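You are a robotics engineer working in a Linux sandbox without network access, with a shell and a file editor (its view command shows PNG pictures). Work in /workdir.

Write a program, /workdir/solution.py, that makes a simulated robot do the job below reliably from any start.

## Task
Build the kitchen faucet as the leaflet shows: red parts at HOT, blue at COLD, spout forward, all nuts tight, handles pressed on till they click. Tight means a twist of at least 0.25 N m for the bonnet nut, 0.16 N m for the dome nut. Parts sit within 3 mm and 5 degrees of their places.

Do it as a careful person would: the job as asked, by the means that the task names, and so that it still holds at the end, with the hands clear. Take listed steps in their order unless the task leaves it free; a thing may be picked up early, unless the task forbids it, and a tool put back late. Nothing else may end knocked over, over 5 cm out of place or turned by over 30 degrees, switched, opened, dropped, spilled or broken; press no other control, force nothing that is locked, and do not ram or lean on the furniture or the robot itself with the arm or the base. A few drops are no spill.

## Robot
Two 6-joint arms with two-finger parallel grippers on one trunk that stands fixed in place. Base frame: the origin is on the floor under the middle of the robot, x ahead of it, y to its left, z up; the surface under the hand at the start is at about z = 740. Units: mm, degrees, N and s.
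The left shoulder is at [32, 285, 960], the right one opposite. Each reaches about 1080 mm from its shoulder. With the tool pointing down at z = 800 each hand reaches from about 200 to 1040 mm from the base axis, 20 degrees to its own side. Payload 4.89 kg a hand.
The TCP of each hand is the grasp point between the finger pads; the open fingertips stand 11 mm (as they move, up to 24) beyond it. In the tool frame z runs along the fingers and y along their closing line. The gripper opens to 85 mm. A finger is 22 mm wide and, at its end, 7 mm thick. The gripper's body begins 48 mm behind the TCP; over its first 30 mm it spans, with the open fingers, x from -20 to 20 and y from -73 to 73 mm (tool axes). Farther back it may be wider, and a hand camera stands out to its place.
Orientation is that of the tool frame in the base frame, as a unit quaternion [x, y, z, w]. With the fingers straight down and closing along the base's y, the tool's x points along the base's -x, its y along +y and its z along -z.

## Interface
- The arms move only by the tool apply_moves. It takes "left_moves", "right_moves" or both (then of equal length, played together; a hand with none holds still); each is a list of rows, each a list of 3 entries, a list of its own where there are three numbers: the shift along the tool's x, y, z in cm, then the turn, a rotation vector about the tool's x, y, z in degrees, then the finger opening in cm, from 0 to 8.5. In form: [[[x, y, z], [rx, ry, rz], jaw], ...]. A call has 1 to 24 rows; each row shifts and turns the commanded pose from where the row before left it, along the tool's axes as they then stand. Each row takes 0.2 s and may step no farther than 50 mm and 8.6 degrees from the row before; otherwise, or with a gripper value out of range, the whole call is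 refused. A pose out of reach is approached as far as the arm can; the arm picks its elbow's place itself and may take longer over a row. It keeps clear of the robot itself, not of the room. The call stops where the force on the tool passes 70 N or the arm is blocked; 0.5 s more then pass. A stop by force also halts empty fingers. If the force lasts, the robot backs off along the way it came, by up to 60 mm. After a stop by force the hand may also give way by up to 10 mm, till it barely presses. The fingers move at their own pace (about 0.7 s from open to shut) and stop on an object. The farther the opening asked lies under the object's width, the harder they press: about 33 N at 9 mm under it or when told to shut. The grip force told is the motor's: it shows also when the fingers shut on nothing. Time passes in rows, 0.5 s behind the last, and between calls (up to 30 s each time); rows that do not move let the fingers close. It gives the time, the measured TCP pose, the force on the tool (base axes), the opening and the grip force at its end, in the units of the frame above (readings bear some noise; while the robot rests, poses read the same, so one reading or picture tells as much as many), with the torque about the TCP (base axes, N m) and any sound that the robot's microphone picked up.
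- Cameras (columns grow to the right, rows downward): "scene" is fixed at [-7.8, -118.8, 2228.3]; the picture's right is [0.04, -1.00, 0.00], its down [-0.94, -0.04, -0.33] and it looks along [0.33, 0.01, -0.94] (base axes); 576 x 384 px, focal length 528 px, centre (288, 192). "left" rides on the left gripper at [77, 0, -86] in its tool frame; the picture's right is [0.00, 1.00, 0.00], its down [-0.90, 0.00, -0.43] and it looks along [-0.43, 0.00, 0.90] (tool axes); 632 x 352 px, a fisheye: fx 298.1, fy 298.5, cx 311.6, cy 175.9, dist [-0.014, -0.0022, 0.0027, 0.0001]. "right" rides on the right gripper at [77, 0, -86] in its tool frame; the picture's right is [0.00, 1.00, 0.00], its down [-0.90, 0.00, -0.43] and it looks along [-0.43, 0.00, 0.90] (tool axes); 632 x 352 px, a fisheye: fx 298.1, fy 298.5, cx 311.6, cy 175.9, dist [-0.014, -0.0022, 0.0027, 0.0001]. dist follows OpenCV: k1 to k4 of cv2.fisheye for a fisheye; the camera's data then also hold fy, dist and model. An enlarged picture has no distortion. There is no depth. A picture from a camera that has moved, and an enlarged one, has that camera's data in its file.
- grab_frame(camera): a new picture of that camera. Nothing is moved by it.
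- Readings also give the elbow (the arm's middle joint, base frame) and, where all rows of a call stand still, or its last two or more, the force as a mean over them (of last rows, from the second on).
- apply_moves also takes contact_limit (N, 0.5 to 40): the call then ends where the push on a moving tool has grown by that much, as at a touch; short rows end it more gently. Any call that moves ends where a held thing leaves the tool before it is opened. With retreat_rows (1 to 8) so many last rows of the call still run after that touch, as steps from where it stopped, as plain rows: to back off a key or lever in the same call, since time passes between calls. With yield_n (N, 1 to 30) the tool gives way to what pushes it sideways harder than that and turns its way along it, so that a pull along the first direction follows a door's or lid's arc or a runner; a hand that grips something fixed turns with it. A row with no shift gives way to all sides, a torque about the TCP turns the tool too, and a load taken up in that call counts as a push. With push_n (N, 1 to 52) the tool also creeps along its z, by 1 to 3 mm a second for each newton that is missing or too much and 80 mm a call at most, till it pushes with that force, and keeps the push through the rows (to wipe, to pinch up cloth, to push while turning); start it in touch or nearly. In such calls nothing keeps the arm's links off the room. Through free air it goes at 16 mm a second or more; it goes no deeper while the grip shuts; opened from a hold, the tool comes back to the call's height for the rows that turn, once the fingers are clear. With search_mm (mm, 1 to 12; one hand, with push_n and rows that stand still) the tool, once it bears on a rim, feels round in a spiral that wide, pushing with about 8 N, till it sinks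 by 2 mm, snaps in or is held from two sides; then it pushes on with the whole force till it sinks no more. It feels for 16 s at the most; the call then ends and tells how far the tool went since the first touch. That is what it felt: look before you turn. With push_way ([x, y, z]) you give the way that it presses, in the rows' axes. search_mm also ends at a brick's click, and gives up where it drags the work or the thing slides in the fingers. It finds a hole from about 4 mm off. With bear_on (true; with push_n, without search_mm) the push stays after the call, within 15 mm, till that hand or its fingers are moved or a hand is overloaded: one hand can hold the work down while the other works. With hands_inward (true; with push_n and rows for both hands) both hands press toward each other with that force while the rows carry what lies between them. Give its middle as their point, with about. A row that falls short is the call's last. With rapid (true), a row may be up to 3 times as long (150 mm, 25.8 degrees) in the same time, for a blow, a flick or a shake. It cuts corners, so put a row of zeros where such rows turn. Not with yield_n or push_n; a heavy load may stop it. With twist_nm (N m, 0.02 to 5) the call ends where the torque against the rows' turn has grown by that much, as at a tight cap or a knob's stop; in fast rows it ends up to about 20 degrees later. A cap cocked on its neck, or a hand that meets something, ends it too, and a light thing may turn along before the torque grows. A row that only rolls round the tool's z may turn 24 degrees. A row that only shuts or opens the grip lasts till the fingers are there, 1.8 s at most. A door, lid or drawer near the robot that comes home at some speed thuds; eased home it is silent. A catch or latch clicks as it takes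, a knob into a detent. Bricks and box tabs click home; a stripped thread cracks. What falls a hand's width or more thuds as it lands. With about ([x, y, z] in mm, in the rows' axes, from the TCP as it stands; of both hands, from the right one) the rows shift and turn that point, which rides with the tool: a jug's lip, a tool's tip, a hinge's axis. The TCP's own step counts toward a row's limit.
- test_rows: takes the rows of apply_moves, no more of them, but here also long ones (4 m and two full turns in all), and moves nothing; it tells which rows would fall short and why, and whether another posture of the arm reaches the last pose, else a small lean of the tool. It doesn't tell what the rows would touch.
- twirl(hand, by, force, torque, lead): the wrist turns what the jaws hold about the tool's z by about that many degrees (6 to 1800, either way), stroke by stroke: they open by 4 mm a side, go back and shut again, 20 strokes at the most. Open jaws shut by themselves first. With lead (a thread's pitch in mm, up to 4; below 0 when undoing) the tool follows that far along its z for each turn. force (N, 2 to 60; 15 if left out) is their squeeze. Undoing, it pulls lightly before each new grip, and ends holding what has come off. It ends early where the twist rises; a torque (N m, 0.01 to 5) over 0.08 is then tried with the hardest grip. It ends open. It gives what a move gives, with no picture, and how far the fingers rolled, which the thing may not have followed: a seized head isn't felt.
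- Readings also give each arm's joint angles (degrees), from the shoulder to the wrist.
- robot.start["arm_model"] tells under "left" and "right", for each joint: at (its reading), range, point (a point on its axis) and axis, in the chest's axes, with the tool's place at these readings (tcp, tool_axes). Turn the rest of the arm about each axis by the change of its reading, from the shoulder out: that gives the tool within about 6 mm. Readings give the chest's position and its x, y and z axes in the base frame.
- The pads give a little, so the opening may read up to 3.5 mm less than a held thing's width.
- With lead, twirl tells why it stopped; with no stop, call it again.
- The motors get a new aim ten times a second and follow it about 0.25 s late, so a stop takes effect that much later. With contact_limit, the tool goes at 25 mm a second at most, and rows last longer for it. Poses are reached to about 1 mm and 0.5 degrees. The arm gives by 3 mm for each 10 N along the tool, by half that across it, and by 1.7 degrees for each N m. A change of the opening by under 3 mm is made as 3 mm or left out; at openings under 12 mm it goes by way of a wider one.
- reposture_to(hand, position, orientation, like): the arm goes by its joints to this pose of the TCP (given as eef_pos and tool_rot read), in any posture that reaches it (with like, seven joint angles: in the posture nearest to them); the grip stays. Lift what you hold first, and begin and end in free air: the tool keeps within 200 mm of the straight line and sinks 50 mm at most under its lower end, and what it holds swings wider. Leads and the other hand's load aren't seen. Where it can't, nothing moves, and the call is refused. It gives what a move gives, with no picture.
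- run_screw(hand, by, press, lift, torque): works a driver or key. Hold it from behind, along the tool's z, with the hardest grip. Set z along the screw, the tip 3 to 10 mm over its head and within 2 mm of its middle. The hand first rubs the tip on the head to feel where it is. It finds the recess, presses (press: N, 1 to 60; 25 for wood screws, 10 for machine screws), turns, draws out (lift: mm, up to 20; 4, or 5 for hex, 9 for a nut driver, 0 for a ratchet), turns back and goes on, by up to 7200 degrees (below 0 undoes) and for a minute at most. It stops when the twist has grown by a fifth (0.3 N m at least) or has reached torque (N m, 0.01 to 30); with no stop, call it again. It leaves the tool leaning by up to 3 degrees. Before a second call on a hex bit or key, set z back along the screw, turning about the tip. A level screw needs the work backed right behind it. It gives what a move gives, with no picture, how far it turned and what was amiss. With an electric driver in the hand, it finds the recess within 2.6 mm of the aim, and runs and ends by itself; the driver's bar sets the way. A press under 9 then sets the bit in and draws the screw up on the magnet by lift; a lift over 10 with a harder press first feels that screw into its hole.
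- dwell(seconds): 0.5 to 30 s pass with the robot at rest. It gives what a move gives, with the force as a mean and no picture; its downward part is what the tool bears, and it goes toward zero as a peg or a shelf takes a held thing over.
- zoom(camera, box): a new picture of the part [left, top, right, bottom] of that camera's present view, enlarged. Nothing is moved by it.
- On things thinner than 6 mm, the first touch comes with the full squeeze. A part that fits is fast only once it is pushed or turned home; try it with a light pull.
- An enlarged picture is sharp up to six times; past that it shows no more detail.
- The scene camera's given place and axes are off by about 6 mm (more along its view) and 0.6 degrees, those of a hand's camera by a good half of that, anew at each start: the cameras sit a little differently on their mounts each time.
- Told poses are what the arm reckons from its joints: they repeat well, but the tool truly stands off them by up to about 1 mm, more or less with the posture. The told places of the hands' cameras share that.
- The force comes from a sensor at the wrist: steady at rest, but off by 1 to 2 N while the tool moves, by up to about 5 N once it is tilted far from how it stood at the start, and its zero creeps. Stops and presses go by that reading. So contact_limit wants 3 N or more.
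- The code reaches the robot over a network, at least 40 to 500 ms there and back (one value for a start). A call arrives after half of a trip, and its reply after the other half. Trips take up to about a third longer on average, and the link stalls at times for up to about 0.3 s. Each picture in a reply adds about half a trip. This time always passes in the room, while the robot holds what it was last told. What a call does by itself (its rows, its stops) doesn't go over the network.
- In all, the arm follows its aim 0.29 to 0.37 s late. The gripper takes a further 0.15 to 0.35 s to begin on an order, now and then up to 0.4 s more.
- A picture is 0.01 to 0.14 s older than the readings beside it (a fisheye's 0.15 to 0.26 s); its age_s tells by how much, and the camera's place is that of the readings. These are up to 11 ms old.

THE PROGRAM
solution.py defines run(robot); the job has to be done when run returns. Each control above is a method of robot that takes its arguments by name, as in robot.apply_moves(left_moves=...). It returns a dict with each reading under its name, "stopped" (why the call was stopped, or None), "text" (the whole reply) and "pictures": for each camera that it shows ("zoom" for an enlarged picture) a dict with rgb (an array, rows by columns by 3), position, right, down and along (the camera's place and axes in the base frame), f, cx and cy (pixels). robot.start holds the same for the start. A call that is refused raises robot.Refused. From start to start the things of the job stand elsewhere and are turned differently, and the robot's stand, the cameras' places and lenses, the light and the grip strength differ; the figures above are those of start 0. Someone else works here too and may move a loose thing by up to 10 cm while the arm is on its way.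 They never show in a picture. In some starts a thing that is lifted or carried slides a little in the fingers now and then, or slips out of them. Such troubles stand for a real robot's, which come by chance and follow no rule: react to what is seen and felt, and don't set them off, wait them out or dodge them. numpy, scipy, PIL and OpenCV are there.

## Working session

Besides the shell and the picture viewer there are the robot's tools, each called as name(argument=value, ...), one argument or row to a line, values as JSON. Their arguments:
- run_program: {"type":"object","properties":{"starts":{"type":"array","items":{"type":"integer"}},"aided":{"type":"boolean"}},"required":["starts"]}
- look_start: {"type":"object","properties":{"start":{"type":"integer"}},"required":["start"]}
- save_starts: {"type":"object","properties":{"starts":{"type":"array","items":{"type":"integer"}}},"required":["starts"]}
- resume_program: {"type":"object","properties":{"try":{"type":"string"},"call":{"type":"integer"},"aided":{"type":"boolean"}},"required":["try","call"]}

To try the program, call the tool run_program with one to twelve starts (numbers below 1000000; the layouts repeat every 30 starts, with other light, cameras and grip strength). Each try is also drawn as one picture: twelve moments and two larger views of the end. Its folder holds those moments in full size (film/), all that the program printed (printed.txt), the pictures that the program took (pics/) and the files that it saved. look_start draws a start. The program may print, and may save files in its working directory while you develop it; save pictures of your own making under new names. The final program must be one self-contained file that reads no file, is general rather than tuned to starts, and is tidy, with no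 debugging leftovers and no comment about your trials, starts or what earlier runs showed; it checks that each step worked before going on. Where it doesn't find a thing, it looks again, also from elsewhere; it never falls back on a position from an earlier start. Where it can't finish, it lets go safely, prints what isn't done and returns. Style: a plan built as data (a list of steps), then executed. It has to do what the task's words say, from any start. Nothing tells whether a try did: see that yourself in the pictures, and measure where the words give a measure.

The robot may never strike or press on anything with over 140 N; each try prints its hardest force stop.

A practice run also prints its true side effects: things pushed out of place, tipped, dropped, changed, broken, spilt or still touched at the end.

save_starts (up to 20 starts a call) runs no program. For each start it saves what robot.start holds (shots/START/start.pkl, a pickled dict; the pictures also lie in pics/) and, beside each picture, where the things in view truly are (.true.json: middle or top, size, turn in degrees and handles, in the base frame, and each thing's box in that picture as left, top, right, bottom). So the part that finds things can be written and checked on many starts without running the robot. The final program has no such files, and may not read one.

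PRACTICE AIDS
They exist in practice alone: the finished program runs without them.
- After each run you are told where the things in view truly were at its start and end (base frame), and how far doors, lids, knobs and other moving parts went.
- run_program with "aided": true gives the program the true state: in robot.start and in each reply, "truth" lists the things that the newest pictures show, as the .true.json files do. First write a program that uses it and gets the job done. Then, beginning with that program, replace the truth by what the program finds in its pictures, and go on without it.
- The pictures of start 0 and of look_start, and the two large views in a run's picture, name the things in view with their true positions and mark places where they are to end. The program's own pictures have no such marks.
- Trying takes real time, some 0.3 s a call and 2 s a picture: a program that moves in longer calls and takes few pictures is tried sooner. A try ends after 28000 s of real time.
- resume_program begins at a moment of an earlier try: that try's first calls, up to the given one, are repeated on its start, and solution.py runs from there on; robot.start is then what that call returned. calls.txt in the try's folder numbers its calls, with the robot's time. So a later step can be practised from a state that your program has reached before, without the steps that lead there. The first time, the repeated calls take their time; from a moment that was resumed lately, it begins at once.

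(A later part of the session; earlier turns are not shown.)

View /workdir/pics/a.png

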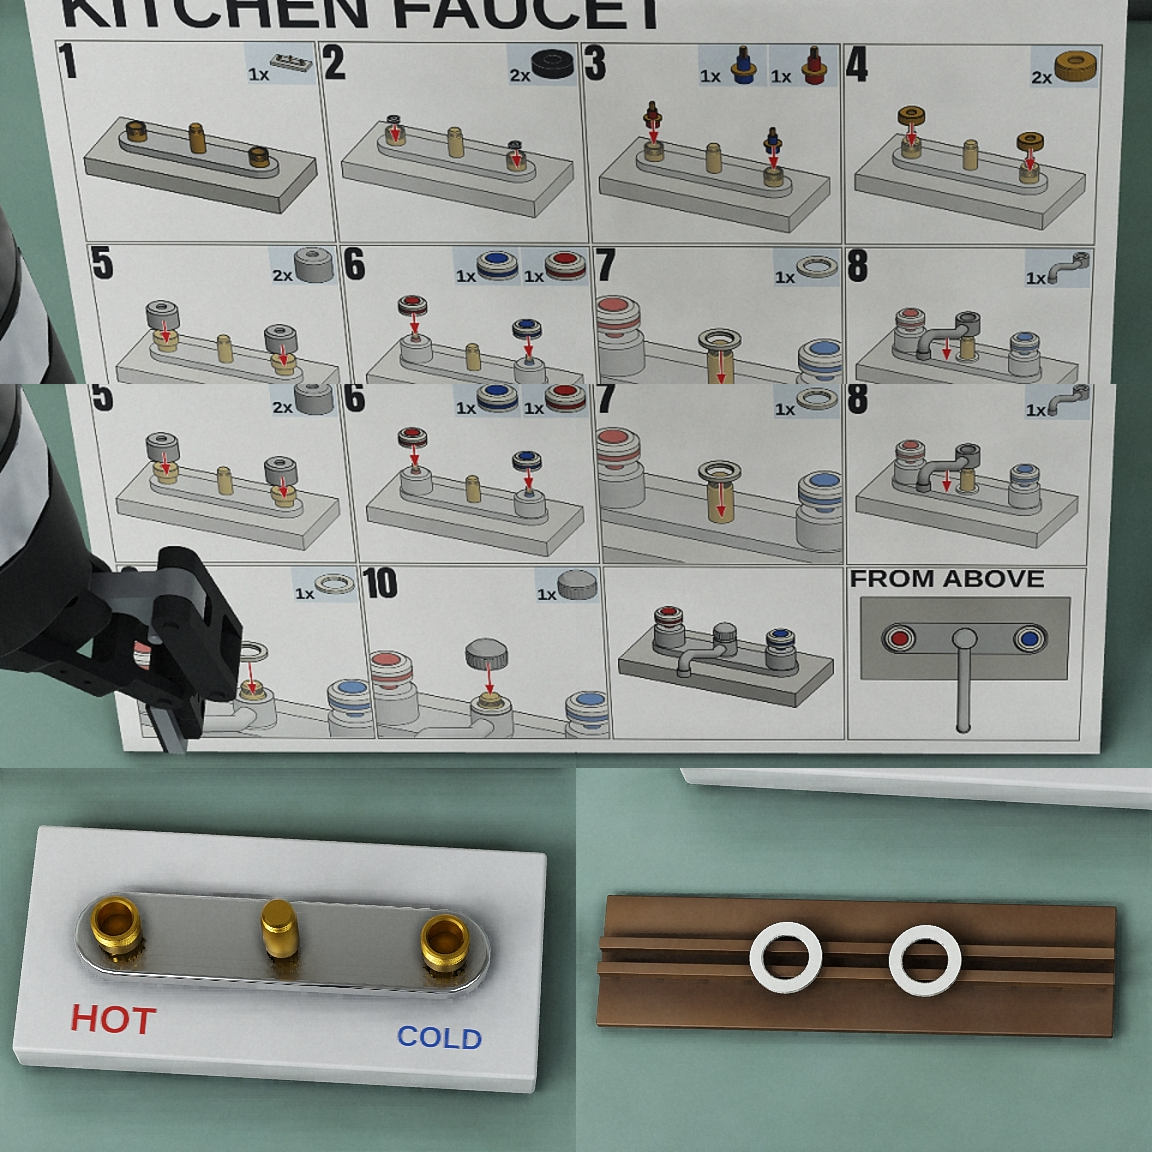

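View /workdir/runs/002_start0/film.png

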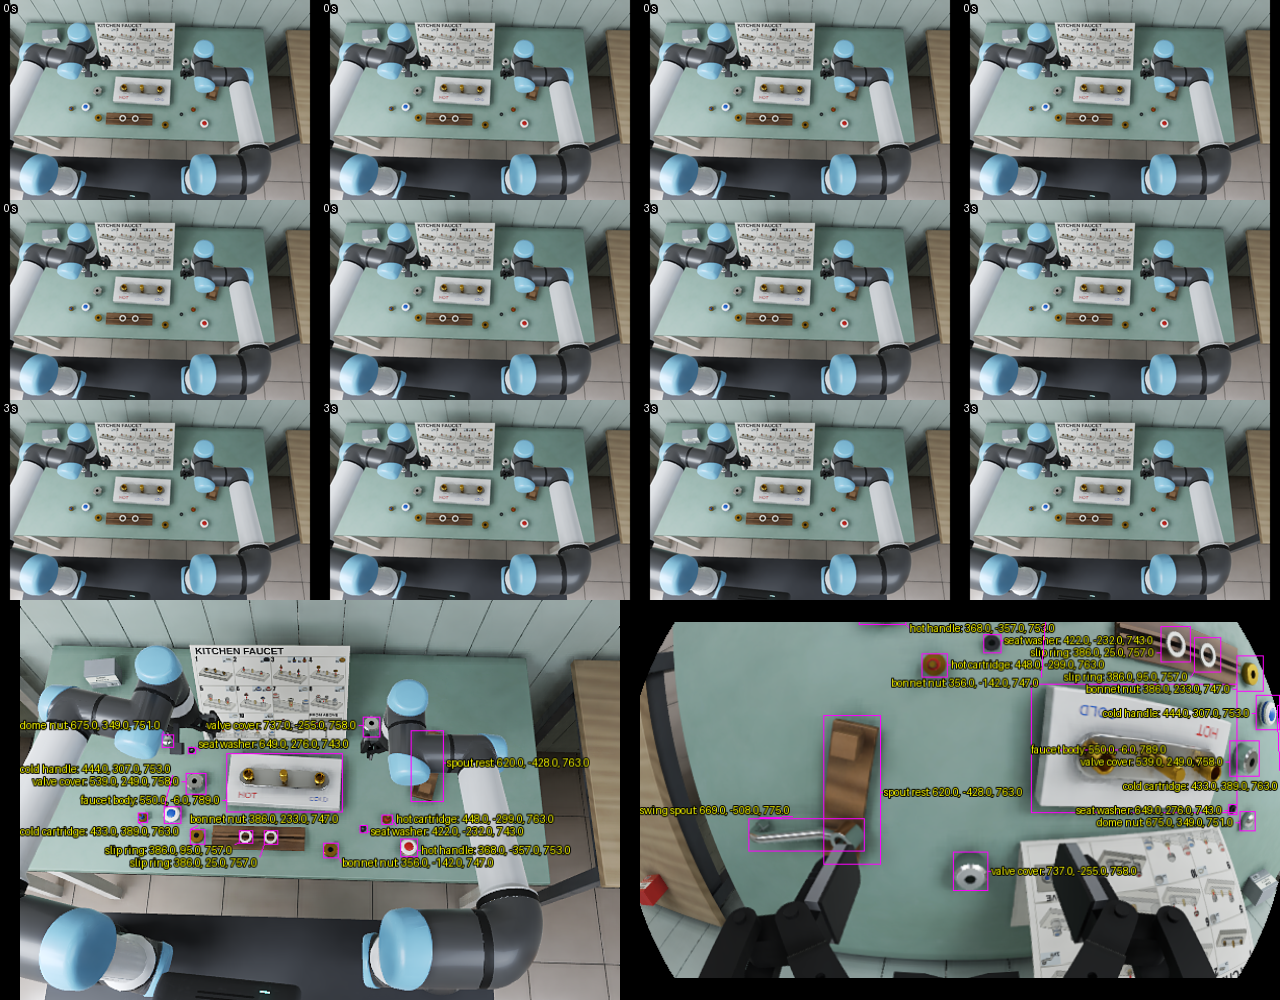

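```bash
cd /workdir; cat > tools_show.py <<'EOF'
import json, glob, sys
for s in range(20):
    things={}
    for c in ('scene','left','right'):
        d=json.load(open(f'shots/{s}/pics/000_{c}.true.json'))
        for t in d['things']:
            things[(t['name'],tuple(t['centre']))]=t
    print('START',s)
    out=[]
    for k in sorted(things):
        t=things[k]
        out.append(f"{t['name']}{[int(x) for x in t['centre']]} y{t['yaw']:.0f}"+(f" t{t['tilt']}" if t['tilt'] else '')+(f" sz{t['size']} {t['foot_top_z']}" if t['name'] in('swing spout','spout rest','faucet body') else ''))
    print('  '+'; '.join(out))
EOF
python3 tools_show.py
python3 -c "
from PIL import Image
for k in range(2):
  W=Image.new('RGB',(576*3,384*4))
  for i in range(10):
    W.paste(Image.open(f'shots/{k*10+i}/pics/000_scene.png'),((i%3)*576,(i//3)*384))
  W.save(f'pics/scenes{k}.png')"
```

```text
START 0
  bonnet nut[356, -142, 747] y-54; bonnet nut[386, 233, 747] y-74; cold cartridge[433, 389, 763] y-40; cold handle[444, 307, 753] y-100; dome nut[675, 349, 751] y-85; faucet body[550, -6, 789] y-92 sz[320.0, 150.0, 98.0] [740.0, 838.0]; hot cartridge[448, -299, 763] y35; hot handle[368, -357, 753] y-131; seat washer[422, -232, 743] y-57; seat washer[649, 276, 743] y86; slip ring[386, 25, 757] y-90; slip ring[386, 95, 757] y-90; spout rest[620, -428, 763] y-105 sz[60.0, 215.0, 46.0] [740.0, 786.0]; swing spout[669, -508, 775] y0 t17 sz[38.0, 195.0, 78.0] [708.0, 841.0]; valve cover[539, 249, 758] y-104; valve cover[737, -255, 758] y166
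START 1
  bonnet nut[309, -78, 747] y-133; bonnet nut[502, 357, 747] y-47; cold cartridge[389, 101, 763] y150; cold handle[421, 414, 753] y17; dome nut[521, 438, 751] y104; faucet body[515, 100, 789] y-90 sz[320.0, 150.0, 98.0] [740.0, 838.0]; hot cartridge[630, -205, 763] y61; hot handle[335, -184, 753] y-61; leaflet[767, 207, 873] y-78; seat washer[352, 426, 743] y96; seat washer[516, -146, 743] y-146; slip ring[305, 168, 757] y-85; slip ring[311, 98, 757] y-85; swing spout[359, -317, 775] y-72 t17 sz[38.0, 195.0, 78.0] [708.0, 841.0]; valve cover[451, 528, 758] y106; valve cover[660, -66, 758] y164
START 2
  bonnet nut[423, 240, 747] y-98; bonnet nut[498, -156, 747] y-80; cold cartridge[323, 334, 763] y-50; cold handle[322, 263, 753] y76; dome nut[562, 466, 751] y76; faucet body[544, 71, 789] y-90 sz[320.0, 150.0, 98.0] [740.0, 838.0]; hot cartridge[363, -111, 763] y-33; hot handle[343, -343, 753] y12; leaflet[766, 183, 873] y-81; seat washer[337, 176, 743] y167; seat washer[451, 328, 743] y-144; slip ring[357, 31, 757] y-101; slip ring[370, 99, 757] y-101; swing spout[551, -338, 766] y-113 t12 sz[38.0, 195.0, 78.0] [708.0, 825.0]; valve cover[342, -179, 758] y-32; valve cover[578, 297, 758] y-60
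START 3
  bonnet nut[348, -186, 747] y-16; bonnet nut[485, 247, 747] y-42; cold cartridge[463, 147, 763] y-68; cold handle[356, 314, 753] y-9; dome nut[437, 359, 751] y-92; faucet body[515, -50, 789] y-90 sz[320.0, 150.0, 98.0] [740.0, 838.0]; hot cartridge[341, -334, 763] y176; hot handle[355, -444, 753] y122; seat washer[385, 154, 747] y53 t28; seat washer[388, 10, 749] y-7; slip ring[354, 59, 757] y-86; slip ring[359, -11, 757] y-86; swing spout[521, -477, 775] y-20 t17 sz[38.0, 195.0, 78.0] [709.0, 840.0]; valve cover[411, -269, 758] y81; valve cover[680, 234, 758] y40; washer board[356, 24, 747] y-86
START 4
  bonnet nut[437, -191, 747] y-8; bonnet nut[580, 205, 747] y-103; cold cartridge[381, 374, 763] y-108; cold handle[376, 222, 753] y101; dome nut[593, 419, 751] y-21; faucet body[598, -31, 789] y-88 sz[320.0, 150.0, 98.0] [740.0, 838.0]; hot cartridge[691, -252, 763] y102; hot handle[352, -158, 753] y75; seat washer[453, -72, 743] y-178; seat washer[575, 169, 743] y-144; slip ring[398, 74, 757] y-86; slip ring[403, 4, 757] y-86; spout rest[622, -325, 763] y-95 sz[60.0, 215.0, 46.0] [740.0, 786.0]; swing spout[607, -357, 787] y-112 t5 sz[38.0, 195.0, 78.0] [740.0, 834.0]; valve cover[343, -292, 758] y-62; valve cover[653, 206, 758] y169
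START 5
  bonnet nut[391, -278, 747] y-140; bonnet nut[440, 231, 747] y29; cold cartridge[332, 83, 763] y0; cold handle[323, 347, 753] y-147; dome nut[390, 348, 751] y-99; faucet body[460, -13, 789] y-88 sz[320.0, 150.0, 98.0] [740.0, 838.0]; hot cartridge[516, -212, 763] y180; hot handle[285, -318, 753] y98; seat washer[258, -52, 754] y-7 t34; seat washer[292, -395, 743] y177; slip ring[239, -22, 757] y-85; slip ring[244, -92, 757] y-85; spout rest[552, -422, 763] y-98 sz[60.0, 215.0, 46.0] [740.0, 786.0]; swing spout[513, -515, 774] y-22 t17 sz[38.0, 195.0, 78.0] [708.0, 840.0]; valve cover[505, -289, 758] y88; valve cover[543, 302, 758] y-104
START 6
  bonnet nut[603, -285, 747] y-125; bonnet nut[701, 225, 747] y-77; cold cartridge[544, 192, 763] y-95; cold handle[602, 320, 753] y-86; dome nut[777, 321, 751] y-24; faucet body[735, 8, 789] y-103 sz[320.0, 150.0, 98.0] [740.0, 838.0]; hot cartridge[842, -244, 763] y-159; hot handle[606, -382, 753] y-112; seat washer[529, -228, 743] y-119; seat washer[752, -247, 743] y-22; slip ring[555, 3, 757] y-87; slip ring[559, -67, 757] y-87; swing spout[859, -312, 755] y168 t90 sz[38.0, 195.0, 78.0] [731.0, 779.0]; valve cover[710, 394, 758] y119; valve cover[766, -488, 758] y77; washer board[557, -32, 747] y-87
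START 7
  bonnet nut[400, -109, 747] y49; bonnet nut[401, 330, 747] y52; cold cartridge[314, 318, 763] y169; cold handle[319, 414, 753] y6; dome nut[387, 526, 751] y-58; faucet body[499, 101, 789] y-87 sz[320.0, 150.0, 98.0] [740.0, 838.0]; hot cartridge[226, -80, 763] y-169; hot handle[327, -95, 753] y-173; seat washer[299, 221, 748] y-11 t34; seat washer[366, 125, 747] y65 t24; slip ring[326, 123, 757] y-89; slip ring[328, 53, 757] y-89; spout rest[503, -218, 763] y-80 sz[60.0, 215.0, 46.0] [740.0, 786.0]; swing spout[527, -282, 783] y143 t2 sz[38.0, 195.0, 78.0] [740.0, 826.0]; valve cover[537, -129, 758] y92; valve cover[639, 313, 758] y-176
START 8
  bonnet nut[548, -260, 747] y-147; bonnet nut[572, 125, 747] y31; cold cartridge[611, 216, 763] y32; cold handle[565, 322, 753] y135; dome nut[789, 404, 751] y5; faucet body[706, 14, 789] y-86 sz[320.0, 150.0, 98.0] [740.0, 838.0]; hot cartridge[532, -413, 763] y48; hot handle[450, -242, 753] y-91; seat washer[513, -152, 749] y-81; seat washer[543, 40, 743] y179; slip ring[457, -20, 757] y-81; slip ring[469, -89, 757] y-81; swing spout[774, -404, 772] y-99 t7 sz[38.0, 195.0, 78.0] [722.0, 822.0]; valve cover[667, -209, 758] y-63; valve cover[776, 293, 758] y171; washer board[463, -54, 747] y-81
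START 9
  bonnet nut[394, -217, 747] y150; bonnet nut[407, 289, 747] y-112; cold cartridge[299, 374, 763] y-105; cold handle[251, 309, 753] y-119; dome nut[342, 454, 751] y163; faucet body[474, 16, 789] y-92 sz[320.0, 150.0, 98.0] [740.0, 838.0]; hot cartridge[345, -60, 763] y-168; hot handle[289, -245, 753] y-83; seat washer[481, -187, 743] y8; seat washer[490, 333, 743] y-170; slip ring[269, 72, 757] y-90; slip ring[270, 142, 757] y-90; spout rest[475, -410, 763] y-80 sz[60.0, 215.0, 46.0] [740.0, 786.0]; swing spout[406, -369, 755] y137 t96 sz[38.0, 195.0, 78.0] [729.0, 781.0]; valve cover[535, 243, 758] y-124; valve cover[545, -279, 758] y65
START 10
  bonnet nut[334, -88, 747] y95; bonnet nut[595, 267, 747] y70; cold cartridge[323, 385, 763] y-156; cold handle[389, 321, 753] y-51; dome nut[652, 359, 751] y143; faucet body[545, 16, 789] y-92 sz[320.0, 150.0, 98.0] [740.0, 838.0]; hot cartridge[341, -407, 763] y-41; hot handle[303, -204, 753] y-99; seat washer[398, 130, 743] y-114; seat washer[440, 251, 743] y-133; slip ring[302, 151, 757] y-89; slip ring[303, 81, 757] y-89; spout rest[493, -336, 763] y-96 sz[60.0, 215.0, 46.0] [740.0, 786.0]; swing spout[489, -300, 766] y-10 t12 sz[38.0, 195.0, 78.0] [708.0, 825.0]; valve cover[501, 460, 758] y-96; valve cover[683, -225, 758] y103
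START 11
  bonnet nut[401, 147, 747] y98; bonnet nut[424, -320, 747] y-117; cold cartridge[339, 224, 763] y-64; cold handle[421, 225, 753] y16; dome nut[456, 317, 751] y-118; faucet body[527, -46, 789] y-91 sz[320.0, 150.0, 98.0] [740.0, 838.0]; hot cartridge[375, -252, 763] y-68; hot handle[293, -398, 753] y172; seat washer[311, -129, 758] y36; seat washer[403, -353, 743] y-140; slip ring[299, -32, 757] y-84; slip ring[307, -101, 757] y-83; spout rest[529, -471, 763] y-99 sz[60.0, 215.0, 46.0] [740.0, 786.0]; swing spout[456, -535, 768] y-85 t24 sz[38.0, 195.0, 78.0] [706.0, 830.0]; valve cover[492, -267, 758] y90; valve cover[581, 185, 758] y-169
START 12
  bonnet nut[376, -302, 747] y-86; bonnet nut[585, 193, 747] y140; cold cartridge[364, 89, 763] y146; cold handle[319, 155, 753] y6; dome nut[522, 307, 751] y-22; faucet body[506, -44, 789] y-99 sz[320.0, 150.0, 98.0] [740.0, 838.0]; hot cartridge[500, -350, 763] y94; hot handle[251, -320, 753] y-73; seat washer[229, 275, 743] y38; seat washer[326, -100, 743] y-128; slip ring[234, -43, 757] y-89; slip ring[236, -113, 757] y-89; spout rest[453, -435, 763] y-90 sz[60.0, 215.0, 46.0] [740.0, 786.0]; swing spout[451, -518, 766] y107 t12 sz[38.0, 195.0, 78.0] [709.0, 824.0]; valve cover[430, 207, 758] y-88; valve cover[639, -258, 758] y-3
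START 13
  bonnet nut[350, 109, 747] y80; bonnet nut[539, -255, 747] y-35; cold cartridge[519, 355, 763] y104; cold handle[366, 362, 753] y155; dome nut[645, 315, 751] y31; faucet body[493, -21, 789] y-90 sz[320.0, 150.0, 98.0] [740.0, 838.0]; hot cartridge[639, -226, 763] y-2; hot handle[333, -315, 753] y-132; leaflet[777, 42, 873] y-95; seat washer[273, 114, 743] y-176; seat washer[418, 244, 743] y-39; slip ring[305, -148, 757] y-91; slip ring[306, -78, 757] y-91; swing spout[545, -480, 766] y77 t12 sz[38.0, 195.0, 78.0] [709.0, 824.0]; valve cover[453, -267, 758] y-30; valve cover[515, 227, 758] y-38
START 14
  bonnet nut[311, -157, 747] y167; bonnet nut[422, 231, 747] y-155; cold cartridge[290, 417, 763] y-128; cold handle[316, 325, 753] y-90; dome nut[535, 317, 751] y50; faucet body[503, 16, 789] y-77 sz[320.0, 150.0, 98.0] [740.0, 838.0]; hot cartridge[591, -262, 763] y89; hot handle[337, -318, 753] y47; seat washer[339, 17, 743] y-178; seat washer[351, -245, 743] y79; slip ring[250, -17, 757] y-94; slip ring[256, 53, 757] y-94; spout rest[504, -430, 763] y-122 sz[60.0, 215.0, 46.0] [740.0, 786.0]; swing spout[469, -460, 775] y-78 t17 sz[38.0, 195.0, 78.0] [708.0, 841.0]; valve cover[343, 209, 758] y-37; valve cover[492, -225, 758] y87
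START 15
  bonnet nut[448, -119, 747] y-64; bonnet nut[457, 350, 747] y12; cold cartridge[402, 272, 763] y80; cold handle[379, 421, 753] y-41; dome nut[520, 534, 751] y-157; faucet body[515, 100, 789] y-90 sz[320.0, 150.0, 98.0] [740.0, 838.0]; hot cartridge[317, -113, 763] y102; hot handle[310, -236, 753] y102; seat washer[395, 189, 743] y90; seat washer[468, 289, 743] y-19; slip ring[328, 131, 757] y-88; slip ring[331, 61, 757] y-88; spout rest[502, -285, 763] y-90 sz[60.0, 215.0, 46.0] [740.0, 786.0]; swing spout[496, -378, 766] y-88 t12 sz[38.0, 195.0, 78.0] [709.0, 824.0]; valve cover[553, 325, 758] y151; valve cover[554, -190, 758] y154
START 16
  bonnet nut[410, 289, 747] y-64; bonnet nut[526, -180, 747] y-119; cold cartridge[430, 381, 763] y-162; cold handle[266, 382, 753] y91; dome nut[571, 421, 751] y-54; faucet body[487, 33, 789] y-95 sz[320.0, 150.0, 98.0] [740.0, 838.0]; hot cartridge[241, -195, 763] y-119; hot handle[345, -279, 753] y149; leaflet[727, 109, 873] y-89; seat washer[259, 202, 743] y147; seat washer[343, -9, 743] y-111; slip ring[265, 57, 757] y-89; slip ring[267, -13, 757] y-89; swing spout[454, -330, 766] y14 t12 sz[38.0, 195.0, 78.0] [708.0, 825.0]; valve cover[351, -197, 758] y-155; valve cover[503, 311, 758] y-42
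START 17
  bonnet nut[383, 164, 747] y-179; bonnet nut[447, -162, 747] y166; cold cartridge[326, 418, 763] y-49; cold handle[348, 278, 753] y97; dome nut[424, 315, 751] y1; faucet body[609, 54, 789] y-78 sz[320.0, 150.0, 98.0] [740.0, 838.0]; hot cartridge[471, -34, 763] y92; hot handle[351, -239, 753] y-101; seat washer[433, 27, 743] y-137; seat washer[631, 289, 743] y90; slip ring[344, -44, 757] y-97; slip ring[353, 26, 757] y-97; spout rest[579, -336, 763] y-88 sz[60.0, 215.0, 46.0] [740.0, 786.0]; swing spout[691, -311, 766] y-112 t12 sz[38.0, 195.0, 78.0] [708.0, 825.0]; valve cover[492, 424, 758] y125; valve cover[565, -430, 758] y89
START 18
  bonnet nut[368, 375, 747] y161; bonnet nut[505, -131, 747] y-11; cold cartridge[393, 139, 763] y143; cold handle[336, 305, 753] y-4; dome nut[282, 474, 751] y-59; faucet body[526, 146, 789] y-85 sz[320.0, 150.0, 98.0] [740.0, 838.0]; hot cartridge[543, -242, 763] y-48; hot handle[292, -140, 753] y120; seat washer[324, -6, 743] y3; seat washer[396, 389, 743] y80; slip ring[249, 76, 757] y-96; slip ring[256, 145, 757] y-96; spout rest[413, -319, 763] y-87 sz[60.0, 215.0, 46.0] [740.0, 786.0]; swing spout[484, -405, 766] y127 t12 sz[38.0, 195.0, 78.0] [708.0, 825.0]; valve cover[382, -4, 758] y170; valve cover[433, 455, 758] y95
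START 19
  bonnet nut[391, 214, 747] y-148; bonnet nut[409, -115, 747] y94; cold cartridge[566, 326, 763] y-108; cold handle[423, 386, 753] y87; dome nut[638, 333, 751] y126; faucet body[541, 16, 789] y-96 sz[320.0, 150.0, 98.0] [740.0, 838.0]; hot cartridge[447, -229, 763] y-12; hot handle[320, -177, 753] y78; leaflet[795, -22, 873] y-96; seat washer[381, 323, 743] y-131; seat washer[397, -30, 743] y60; slip ring[302, 52, 757] y-92; slip ring[305, 122, 757] y-92; swing spout[625, -416, 775] y52 t17 sz[38.0, 195.0, 78.0] [708.0, 841.0]; valve cover[489, 330, 758] y92; valve cover[559, -218, 758] y-147
```

View /workdir/pics/scenes0.png

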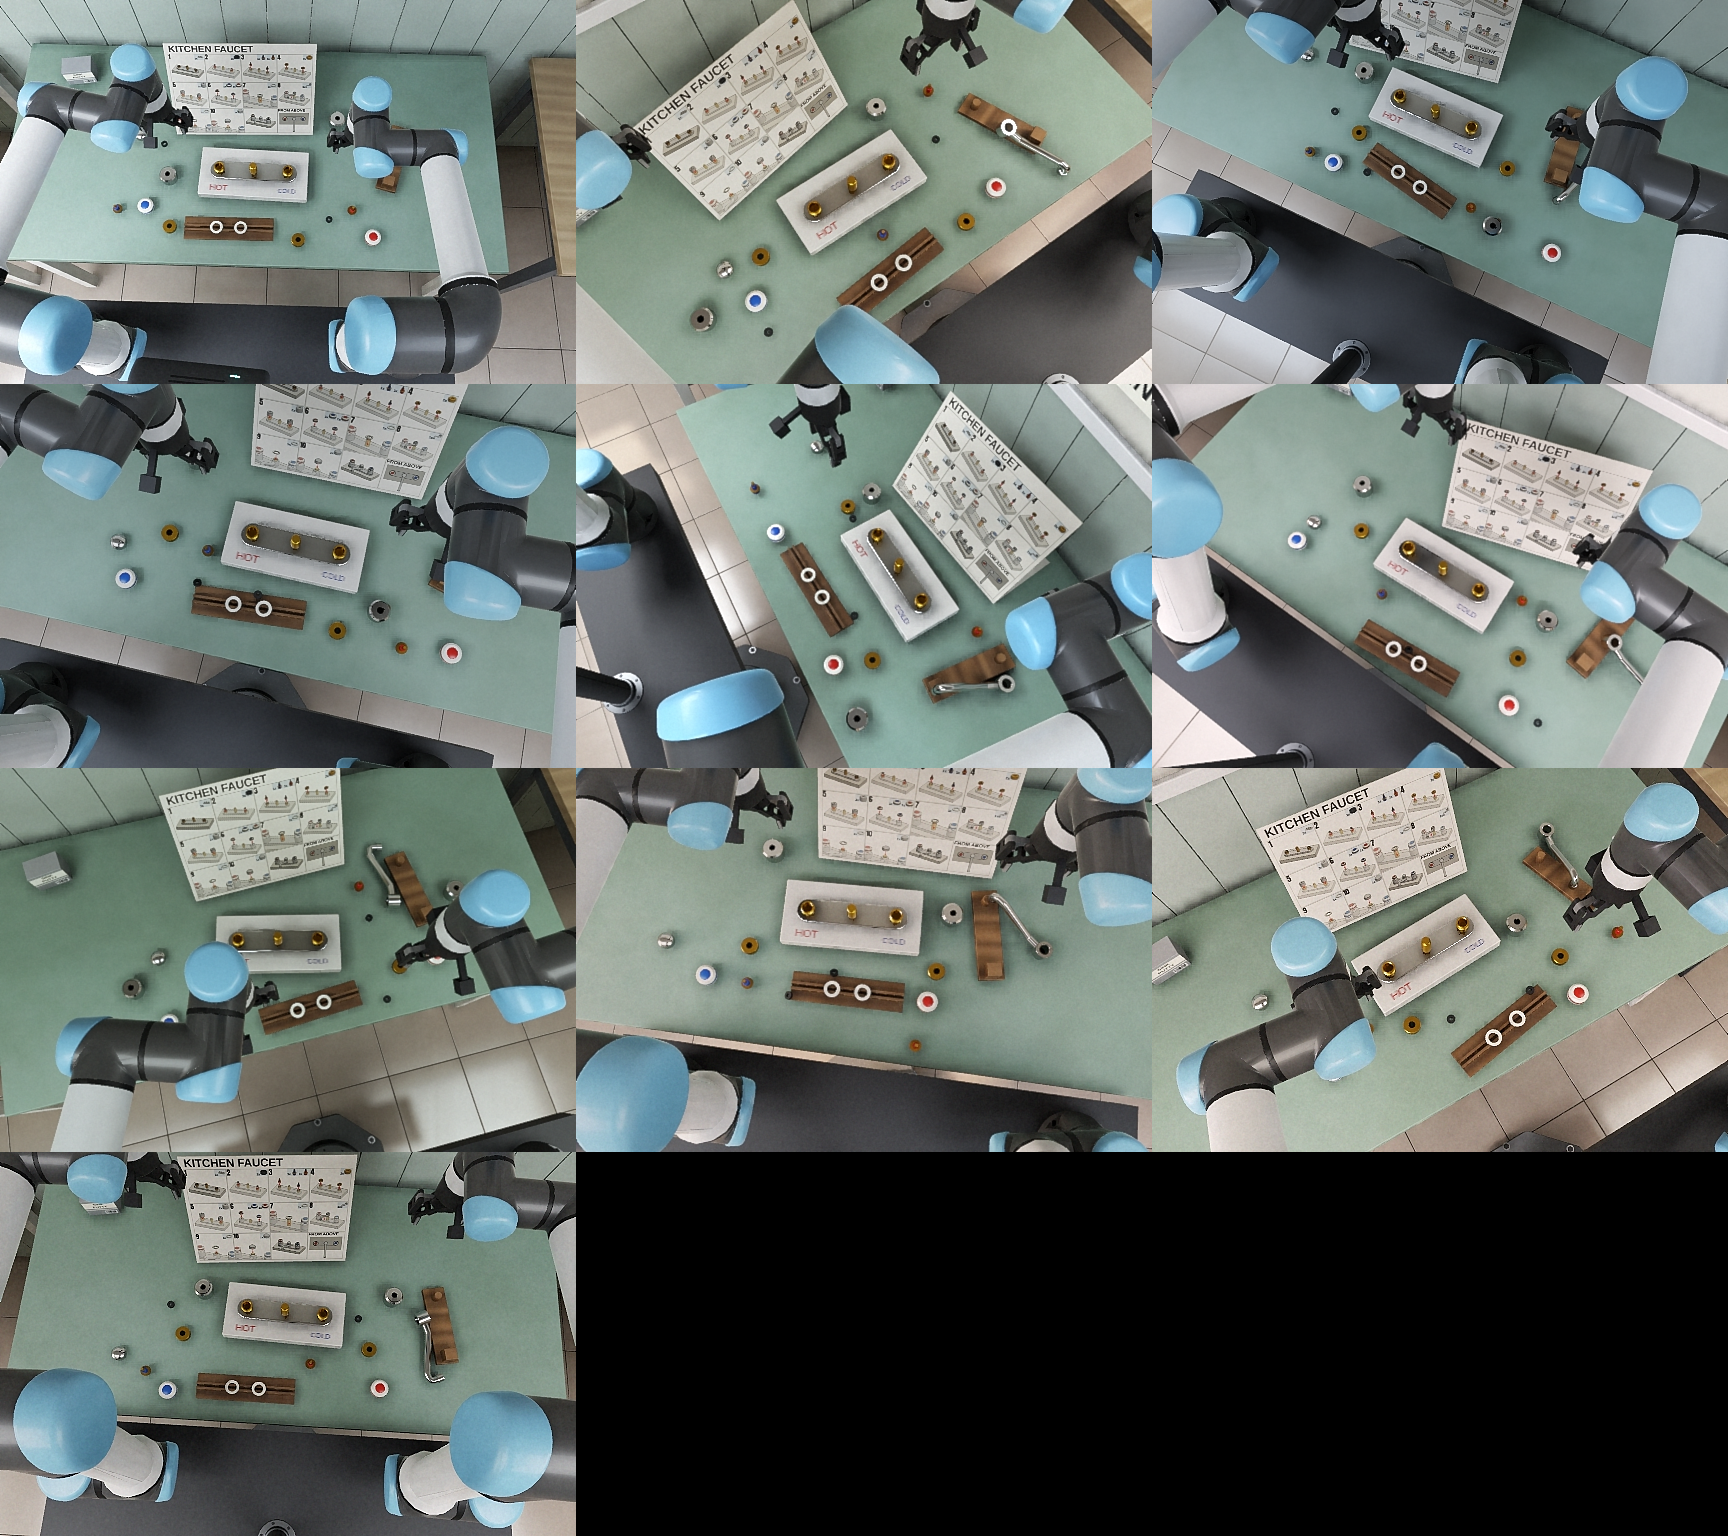

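View /workdir/pics/scenes1.png

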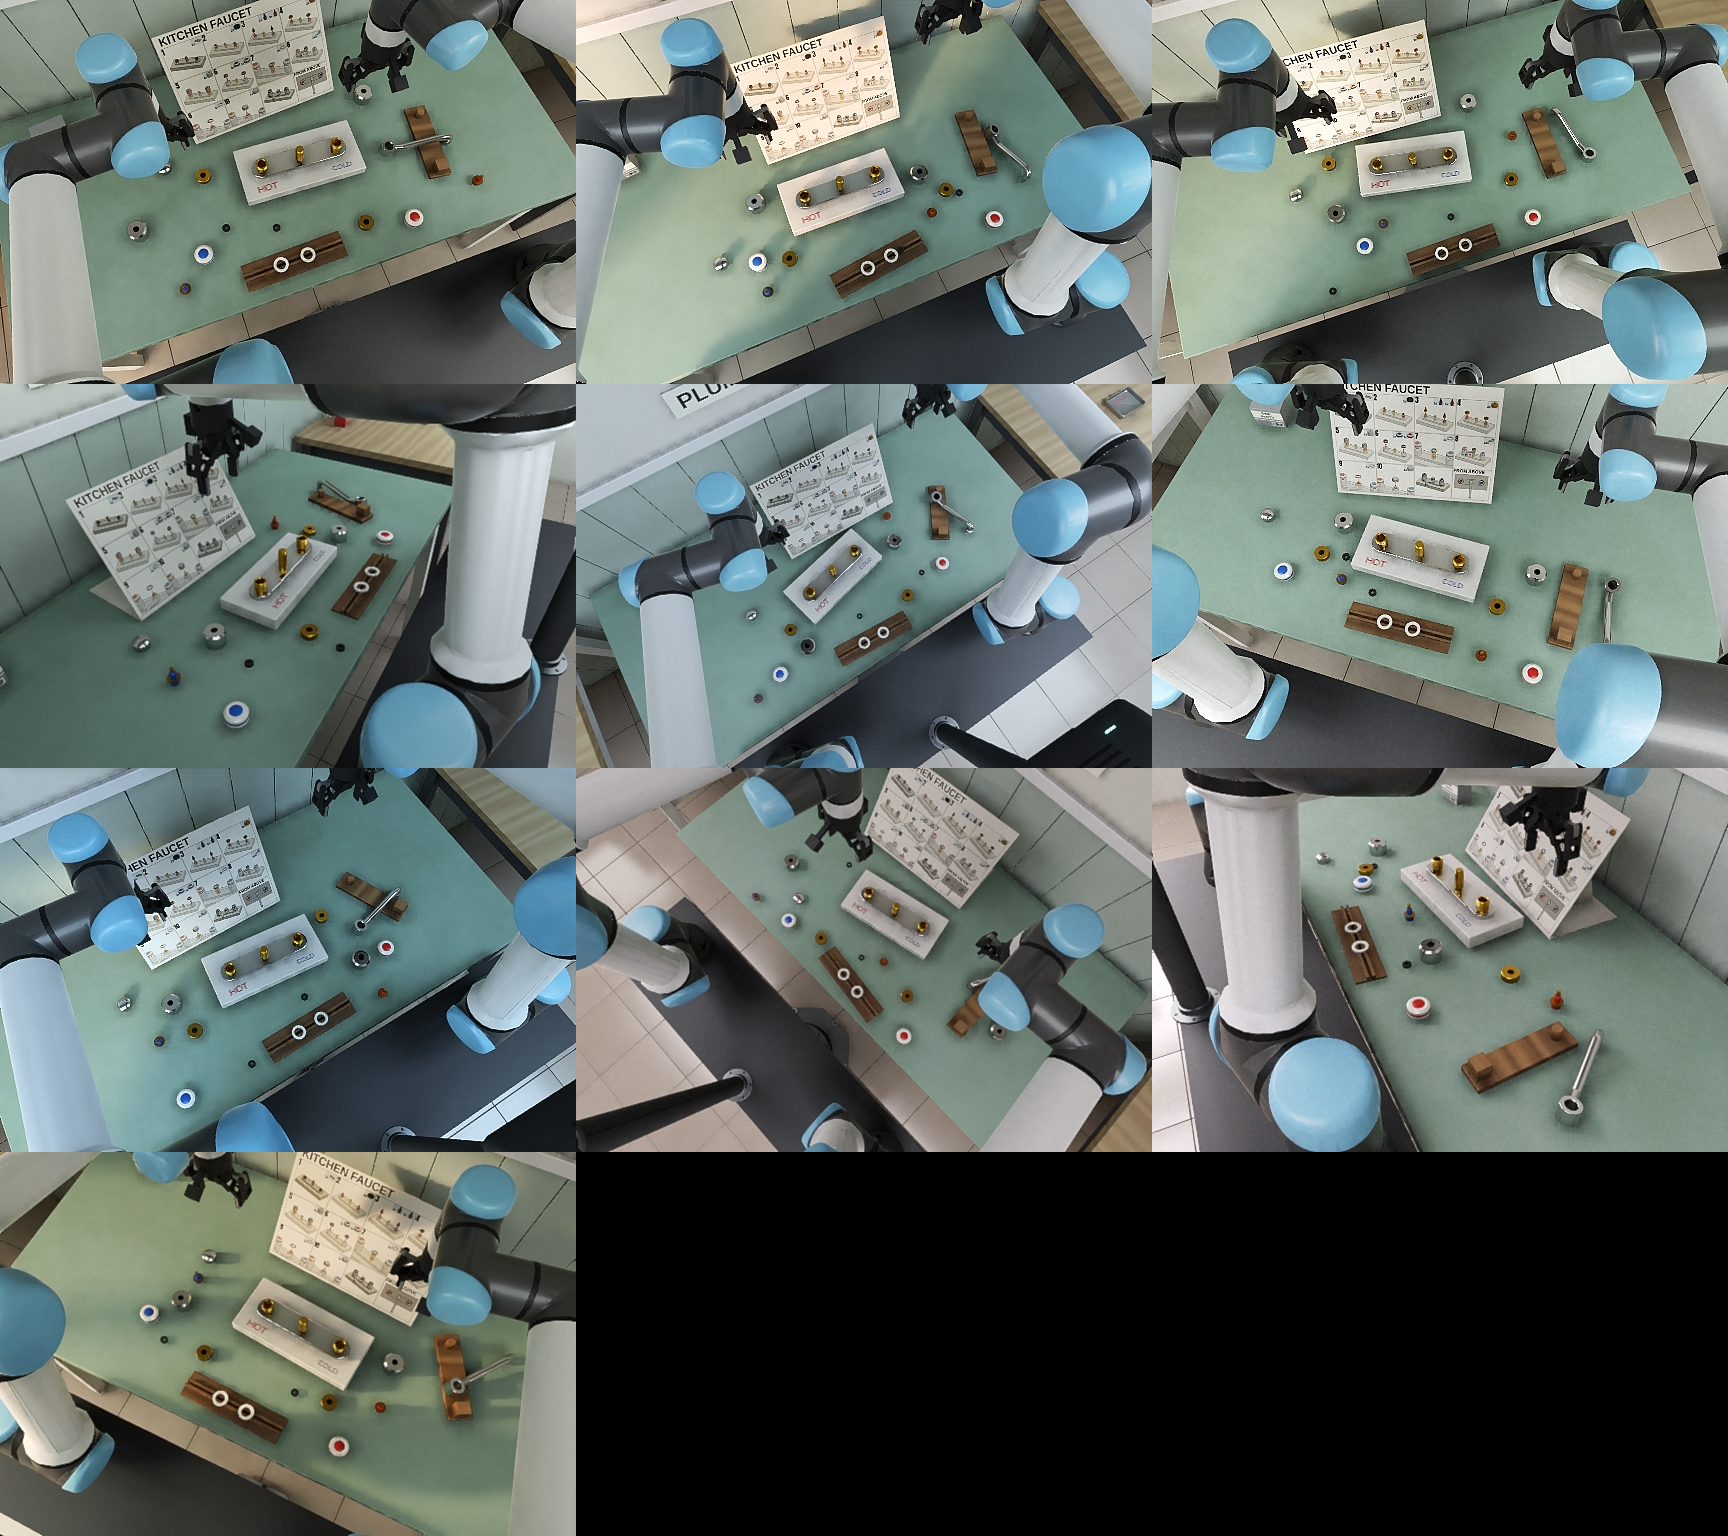

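```bash
cd /workdir; cat > t1.py <<'EOF'
import pickle, numpy as np
from scipy.spatial.transform import Rotation as Rot
np.set_printoptions(precision=2, suppress=True, linewidth=200)
for s in range(20):
    d=pickle.load(open(f'shots/{s}/start.pkl','rb'))
    o=f'{s} '
    for h in ('left','right'):
        p=np.array(d[h+'_eef_pos']); R=Rot.from_quat(d[h+'_tool_rot']).as_matrix()
        c=d['pictures'][h]
        o+=f"{h[0]} p{p.round(0)} yaw{np.degrees(np.arctan2(-R[1,0],-R[0,0])):.0f} z{R[2,2]:.2f} cam{(R.T@(c['position']-p)).round(0)} {R.T@c['along']} f{c['f']:.0f} "
    c=d['pictures']['scene']
    print(o, c['position'].round(0), c['f'], d['chest position'])
print(d['pictures']['left'].keys(), d['left_joint angles'], d['right_joint angles'])
EOF
python3 t1.py
```

```text
0 l p[ 529.  185. 1109.] yaw-0 z-1.00 cam[ 77.   0. -86.] [-0.43  0.    0.9 ] f298 r p[ 528. -275. 1020.] yaw-0 z-1.00 cam[ 77.   0. -86.] [-0.43 -0.    0.9 ] f298  [  -8. -119. 2228.] 527.5 [-0.1, -0.0, 959.8]
1 l p[ 647.  458. 1108.] yaw-0 z-1.00 cam[ 76.   0. -86.] [-0.43  0.    0.9 ] f298 r p[ 550. -109. 1088.] yaw0 z-1.00 cam[ 77.   0. -86.] [-0.43 -0.    0.9 ] f298  [ 205.  280. 1842.] 493.9 [-0.2, -0.0, 960.0]
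2 l p[ 524.  197. 1095.] yaw-0 z-1.00 cam[ 77.  -1. -86.] [-0.43  0.    0.9 ] f298 r p[ 506. -240. 1100.] yaw-0 z-1.00 cam[ 77.   0. -86.] [-0.43 -0.    0.9 ] f298  [ 229.  -97. 1886.] 439.8 [-0.1, -0.3, 960.2]
3 l p[ 536.  164. 1089.] yaw-0 z-1.00 cam[ 77.  -1. -86.] [-0.43  0.    0.9 ] f298 r p[ 492. -269. 1128.] yaw-0 z-1.00 cam[ 77.  -0. -86.] [-0.43  0.    0.9 ] f298  [ 233.  -95. 1886.] 500.1 [0.0, 0.1, 960.0]
4 l p[ 531.  181. 1073.] yaw-0 z-1.00 cam[ 77.  -1. -86.] [-0.43 -0.    0.9 ] f298 r p[ 700. -360. 1051.] yaw0 z-1.00 cam[ 76.  -0. -86.] [-0.43 -0.    0.9 ] f298  [ 327. -361. 1825.] 455.3 [0.0, -0.0, 960.0]
5 l p[ 650.  140. 1018.] yaw-0 z-1.00 cam[ 77.   0. -86.] [-0.43  0.    0.9 ] f298 r p[ 552. -315. 1046.] yaw-0 z-1.00 cam[ 77.   0. -86.] [-0.43  0.    0.9 ] f298  [ 142. -222. 1919.] 486.9 [-0.0, -0.3, 959.9]
6 l p[ 547.  122. 1059.] yaw-0 z-1.00 cam[ 77.   0. -86.] [-0.43  0.    0.9 ] f298 r p[ 552. -246. 1066.] yaw-0 z-1.00 cam[ 77.   0. -86.] [-0.43 -0.    0.9 ] f298  [ 406.   70. 1876.] 447.7 [-0.1, 0.1, 960.0]
7 l p[ 589.  286. 1026.] yaw-0 z-1.00 cam[ 78.   0. -86.] [-0.43 -0.    0.9 ] f298 r p[ 522. -205. 1120.] yaw-0 z-1.00 cam[ 77.   0. -86.] [-0.43 -0.    0.9 ] f298  [ 179.   28. 1894.] 501.0 [-0.0, -0.1, 959.9]
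8 l p[ 595.  232. 1021.] yaw-0 z-1.00 cam[ 76.   0. -86.] [-0.43 -0.    0.9 ] f298 r p[ 513. -225. 1083.] yaw-0 z-1.00 cam[ 77.   0. -86.] [-0.43 -0.    0.9 ] f298  [ 305.  202. 1887.] 512.0 [0.2, -0.1, 959.9]
9 l p[ 632.  300. 1072.] yaw0 z-1.00 cam[ 76.   1. -86.] [-0.43  0.    0.9 ] f298 r p[ 628. -307. 1032.] yaw0 z-1.00 cam[ 77.   1. -86.] [-0.43  0.    0.9 ] f298  [ 135.   -2. 1886.] 430.4 [-0.1, 0.1, 960.0]
10 l p[ 535.  314. 1042.] yaw-0 z-1.00 cam[ 76.  -0. -86.] [-0.43 -0.    0.9 ] f298 r p[ 544. -136. 1048.] yaw0 z-1.00 cam[ 76.   0. -86.] [-0.43 -0.    0.9 ] f298  [  87.  208. 1810.] 438.3 [0.2, -0.0, 960.0]
11 l p[ 544.  134. 1097.] yaw-0 z-1.00 cam[ 76.   0. -86.] [-0.43  0.    0.9 ] f298 r p[ 647. -358. 1106.] yaw0 z-1.00 cam[ 77.   1. -86.] [-0.43  0.    0.9 ] f298  [  71.   66. 1821.] 416.5 [-0.0, -0.1, 959.9]
12 l p[ 540.  151. 1125.] yaw-0 z-1.00 cam[ 76.   1. -86.] [-0.43  0.    0.9 ] f298 r p[ 506. -374. 1081.] yaw-0 z-1.00 cam[ 77.   0. -87.] [-0.43  0.    0.9 ] f298  [ 166.   -5. 1882.] 402.0 [0.0, -0.2, 960.0]
13 l p[ 549.  113. 1064.] yaw0 z-1.00 cam[ 78.  -0. -86.] [-0.43 -0.    0.9 ] f298 r p[ 504. -390. 1115.] yaw0 z-1.00 cam[ 77.  -0. -86.] [-0.43 -0.    0.9 ] f298  [  48.  725. 1444.] 446.0 [-0.0, 0.1, 960.1]
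14 l p[ 537.  161. 1095.] yaw0 z-1.00 cam[ 77.  -1. -86.] [-0.43  0.    0.9 ] f298 r p[ 670. -417. 1071.] yaw-0 z-1.00 cam[ 76.  -0. -86.] [-0.43 -0.    0.9 ] f298  [ 152.  132. 1890.] 350.1 [-0.0, 0.0, 960.0]
15 l p[ 606.  292. 1089.] yaw-0 z-1.00 cam[ 76.  -0. -86.] [-0.43  0.    0.9 ] f298 r p[ 637. -227. 1024.] yaw-0 z-1.00 cam[ 77.   0. -86.] [-0.43  0.    0.9 ] f298  [  57. -107. 1836.] 463.2 [0.1, -0.1, 960.0]
16 l p[ 561.  263. 1086.] yaw-0 z-1.00 cam[ 76.  -1. -86.] [-0.43 -0.    0.9 ] f298 r p[ 618. -259. 1083.] yaw-0 z-1.00 cam[ 76.   0. -86.] [-0.43 -0.    0.9 ] f298  [  93.  207. 1860.] 423.1 [0.1, 0.1, 960.0]
17 l p[ 532.  178. 1128.] yaw-0 z-1.00 cam[ 76.   0. -86.] [-0.43 -0.    0.9 ] f298 r p[ 567. -258. 1112.] yaw-0 z-1.00 cam[ 77.   0. -86.] [-0.43 -0.    0.9 ] f298  [ 252. -154. 1874.] 357.7 [-0.1, -0.1, 960.0]
18 l p[ 582.  484. 1126.] yaw-0 z-1.00 cam[ 76.  -0. -86.] [-0.43 -0.    0.9 ] f298 r p[ 545. -133. 1019.] yaw-0 z-1.00 cam[ 77.   0. -86.] [-0.43 -0.    0.9 ] f298  [  35. -778. 1515.] 527.5 [-0.0, 0.1, 960.0]
19 l p[ 650.  268. 1029.] yaw-0 z-1.00 cam[ 77.   1. -86.] [-0.43  0.    0.9 ] f298 r p[ 565. -203. 1114.] yaw-0 z-1.00 cam[ 77.   0. -86.] [-0.43  0.    0.9 ] f298  [  91. -157. 1905.] 503.9 [0.0, -0.2, 959.9]
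dict_keys(['position', 'right', 'down', 'along', 'f', 'cx', 'cy', 'fy', 'dist', 'model', 'age_s', 'rgb']) [1.7, 15.6, 0.0, 89.0, 104.6, 90.0, 1.7] [9.1, 5.6, 0.0, 88.3, 93.9, 90.0, 9.1]
```

```bash
mkdir -p /workdir/dev; cd /workdir; cat > dev/lib0.py <<'EOF'
import numpy as np, pickle, time, os
from scipy.spatial.transform import Rotation as Rot
np.set_printoptions(precision=2, suppress=True, linewidth=200)
DOWN=np.diag([-1.,1.,-1.])
def rz(a): return Rot.from_euler('z',a,degrees=True).as_matrix()
def ry(a): return Rot.from_euler('y',a,degrees=True).as_matrix()
def rx(a): return Rot.from_euler('x',a,degrees=True).as_matrix()
def down(yaw=0): return rz(yaw)@DOWN
class Arm:
    def __init__(s,robot,h):
        s.robot=robot; s.h=h; s.jaw=85.; s.take(robot.start)
    def take(s,r):
        h=s.h; s.r=r
        s.p=np.array(r[h+'_eef_pos']); s.R=Rot.from_quat(r[h+'_tool_rot']).as_matrix()
        s.F=np.array(r[h+'_wrist_force']); s.T=np.array(r[h+'_ft_torque']); s.open=r[h+'_opening']; s.gf=r[h+'_grasp_force']
        return r
    def rows(s,ways,step=45.,turn=8.):
        p,R=s.p.copy(),s.R.copy(); rows=[]
        for (q,Q,jaw) in ways:
            q=np.array(q,float); Q=R if Q is None else Q
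            rv=Rot.from_matrix(R.T@Q).as_rotvec(degrees=True)
            n=int(max(1,np.ceil(np.linalg.norm(q-p)/step),np.ceil(np.linalg.norm(rv)/turn)))
            d=(q-p)/n; dR=Rot.from_rotvec(rv/n,degrees=True).as_matrix()
            if jaw is not None: s.jaw=jaw
            for i in range(n):
                rows.append([(R.T@d/10).tolist(),(rv/n).tolist(),s.jaw/10]); R=R@dR
            p=q
        return rows
    def play(s,rows,**kw):
        for i in range(0,len(rows),24):
            r=s.take(s.robot.apply_moves(**{s.h+'_moves':rows[i:i+24]},**kw))
            if r['stopped']: print('STOPPED',r['stopped']); break
        return r
    def go(s,p,R=None,jaw=None,step=45.,**kw):
        return s.play(s.rows([(p,R,jaw)],step=step),**kw)
    def still(s,n=1,jaw=None,**kw):
        if jaw is not None: s.jaw=jaw
        return s.play([[[0,0,0],[0,0,0],s.jaw/10]]*n,**kw)
    def show(s,tag=''):
        print(tag,s.h,'t',s.r['time_s'],'p',s.p,'F',s.F,'T',s.T,'open',s.open,'gf',s.gf,'stop',s.r['stopped'])
    def cam(s):
        a=np.arctan2(0.4323,0.9018)
        C=np.array([[0,1,0],[-np.cos(a),0,-np.sin(a)],[-np.sin(a),0,np.cos(a)]]).T
        return s.p+s.R@np.array([77,0,-86.]), s.R@C
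    def pix(s,X):
        c,C=s.cam(); v=C.T@(np.array(X,float)-c)
        r=np.hypot(v[0],v[1]); th=np.arctan2(r,v[2]); td=th*(1-0.014*th**2-0.0022*th**4+0.0027*th**6)
        return np.array([311.6,175.9])+298.3*td*v[:2]/max(r,1e-9), np.linalg.norm(v)
    def zoom(s,X,half):
        u,d=s.pix(X); h=half/d*298.; w=h*632/352
        box=[max(0,u[0]-w),max(0,u[1]-h),min(632,u[0]+w),min(352,u[1]+h)]
        return s.robot.zoom(camera=s.h,box=[int(round(b)) for b in box])
def truth(r,name):
    return [t for t in r['truth'] if t['name']==name]
EOF
cat > solution.py <<'EOF'
import sys, os
sys.path.insert(0,'/workdir/dev')
from lib0 import *
def run(robot):
    print(os.getcwd())
    L,Rr=Arm(robot,'left'),Arm(robot,'right')
    s=robot.start
    def look(A,X,half,tilt=30,yaw=0,dist=150):
        X=np.array(X,float)
        R=rz(yaw)@ry(-tilt)@DOWN
        p=X-R@np.array([10,0,60.])
        t0=time.time()
        A.go([A.p[0],A.p[1],max(A.p[2],900)])
        A.go([p[0],p[1],max(p[2],900)],R); r=A.go(p,R); A.show(); print('err',A.p-p, list(r['pictures']),time.time()-t0)
        t0=time.time()
        z=A.zoom(X,half); print(z['text'],{k:(v.shape if k=='rgb' else v) for k,v in z['pictures']['zoom'].items()},time.time()-t0)
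    look(L,[433,389,763],28,tilt=25)
    print(L.r['text'])
    look(L,[444,307,753],28,tilt=25)
    look(L,[386,233,747],28,tilt=25)
    look(L,[539,249,758],32,tilt=25)
    look(L,[675,349,751],28,tilt=20)
    look(L,[649,276,743],20,tilt=10)
    look(L,[553,95,800],35,tilt=-10)
    look(L,[553,95,800],35,tilt=30)
    look(L,[550,-6,810],45,tilt=30)
    look(L,[386,95,757],35,tilt=10,yaw=-60)
EOF
```

```text
(no output)
```

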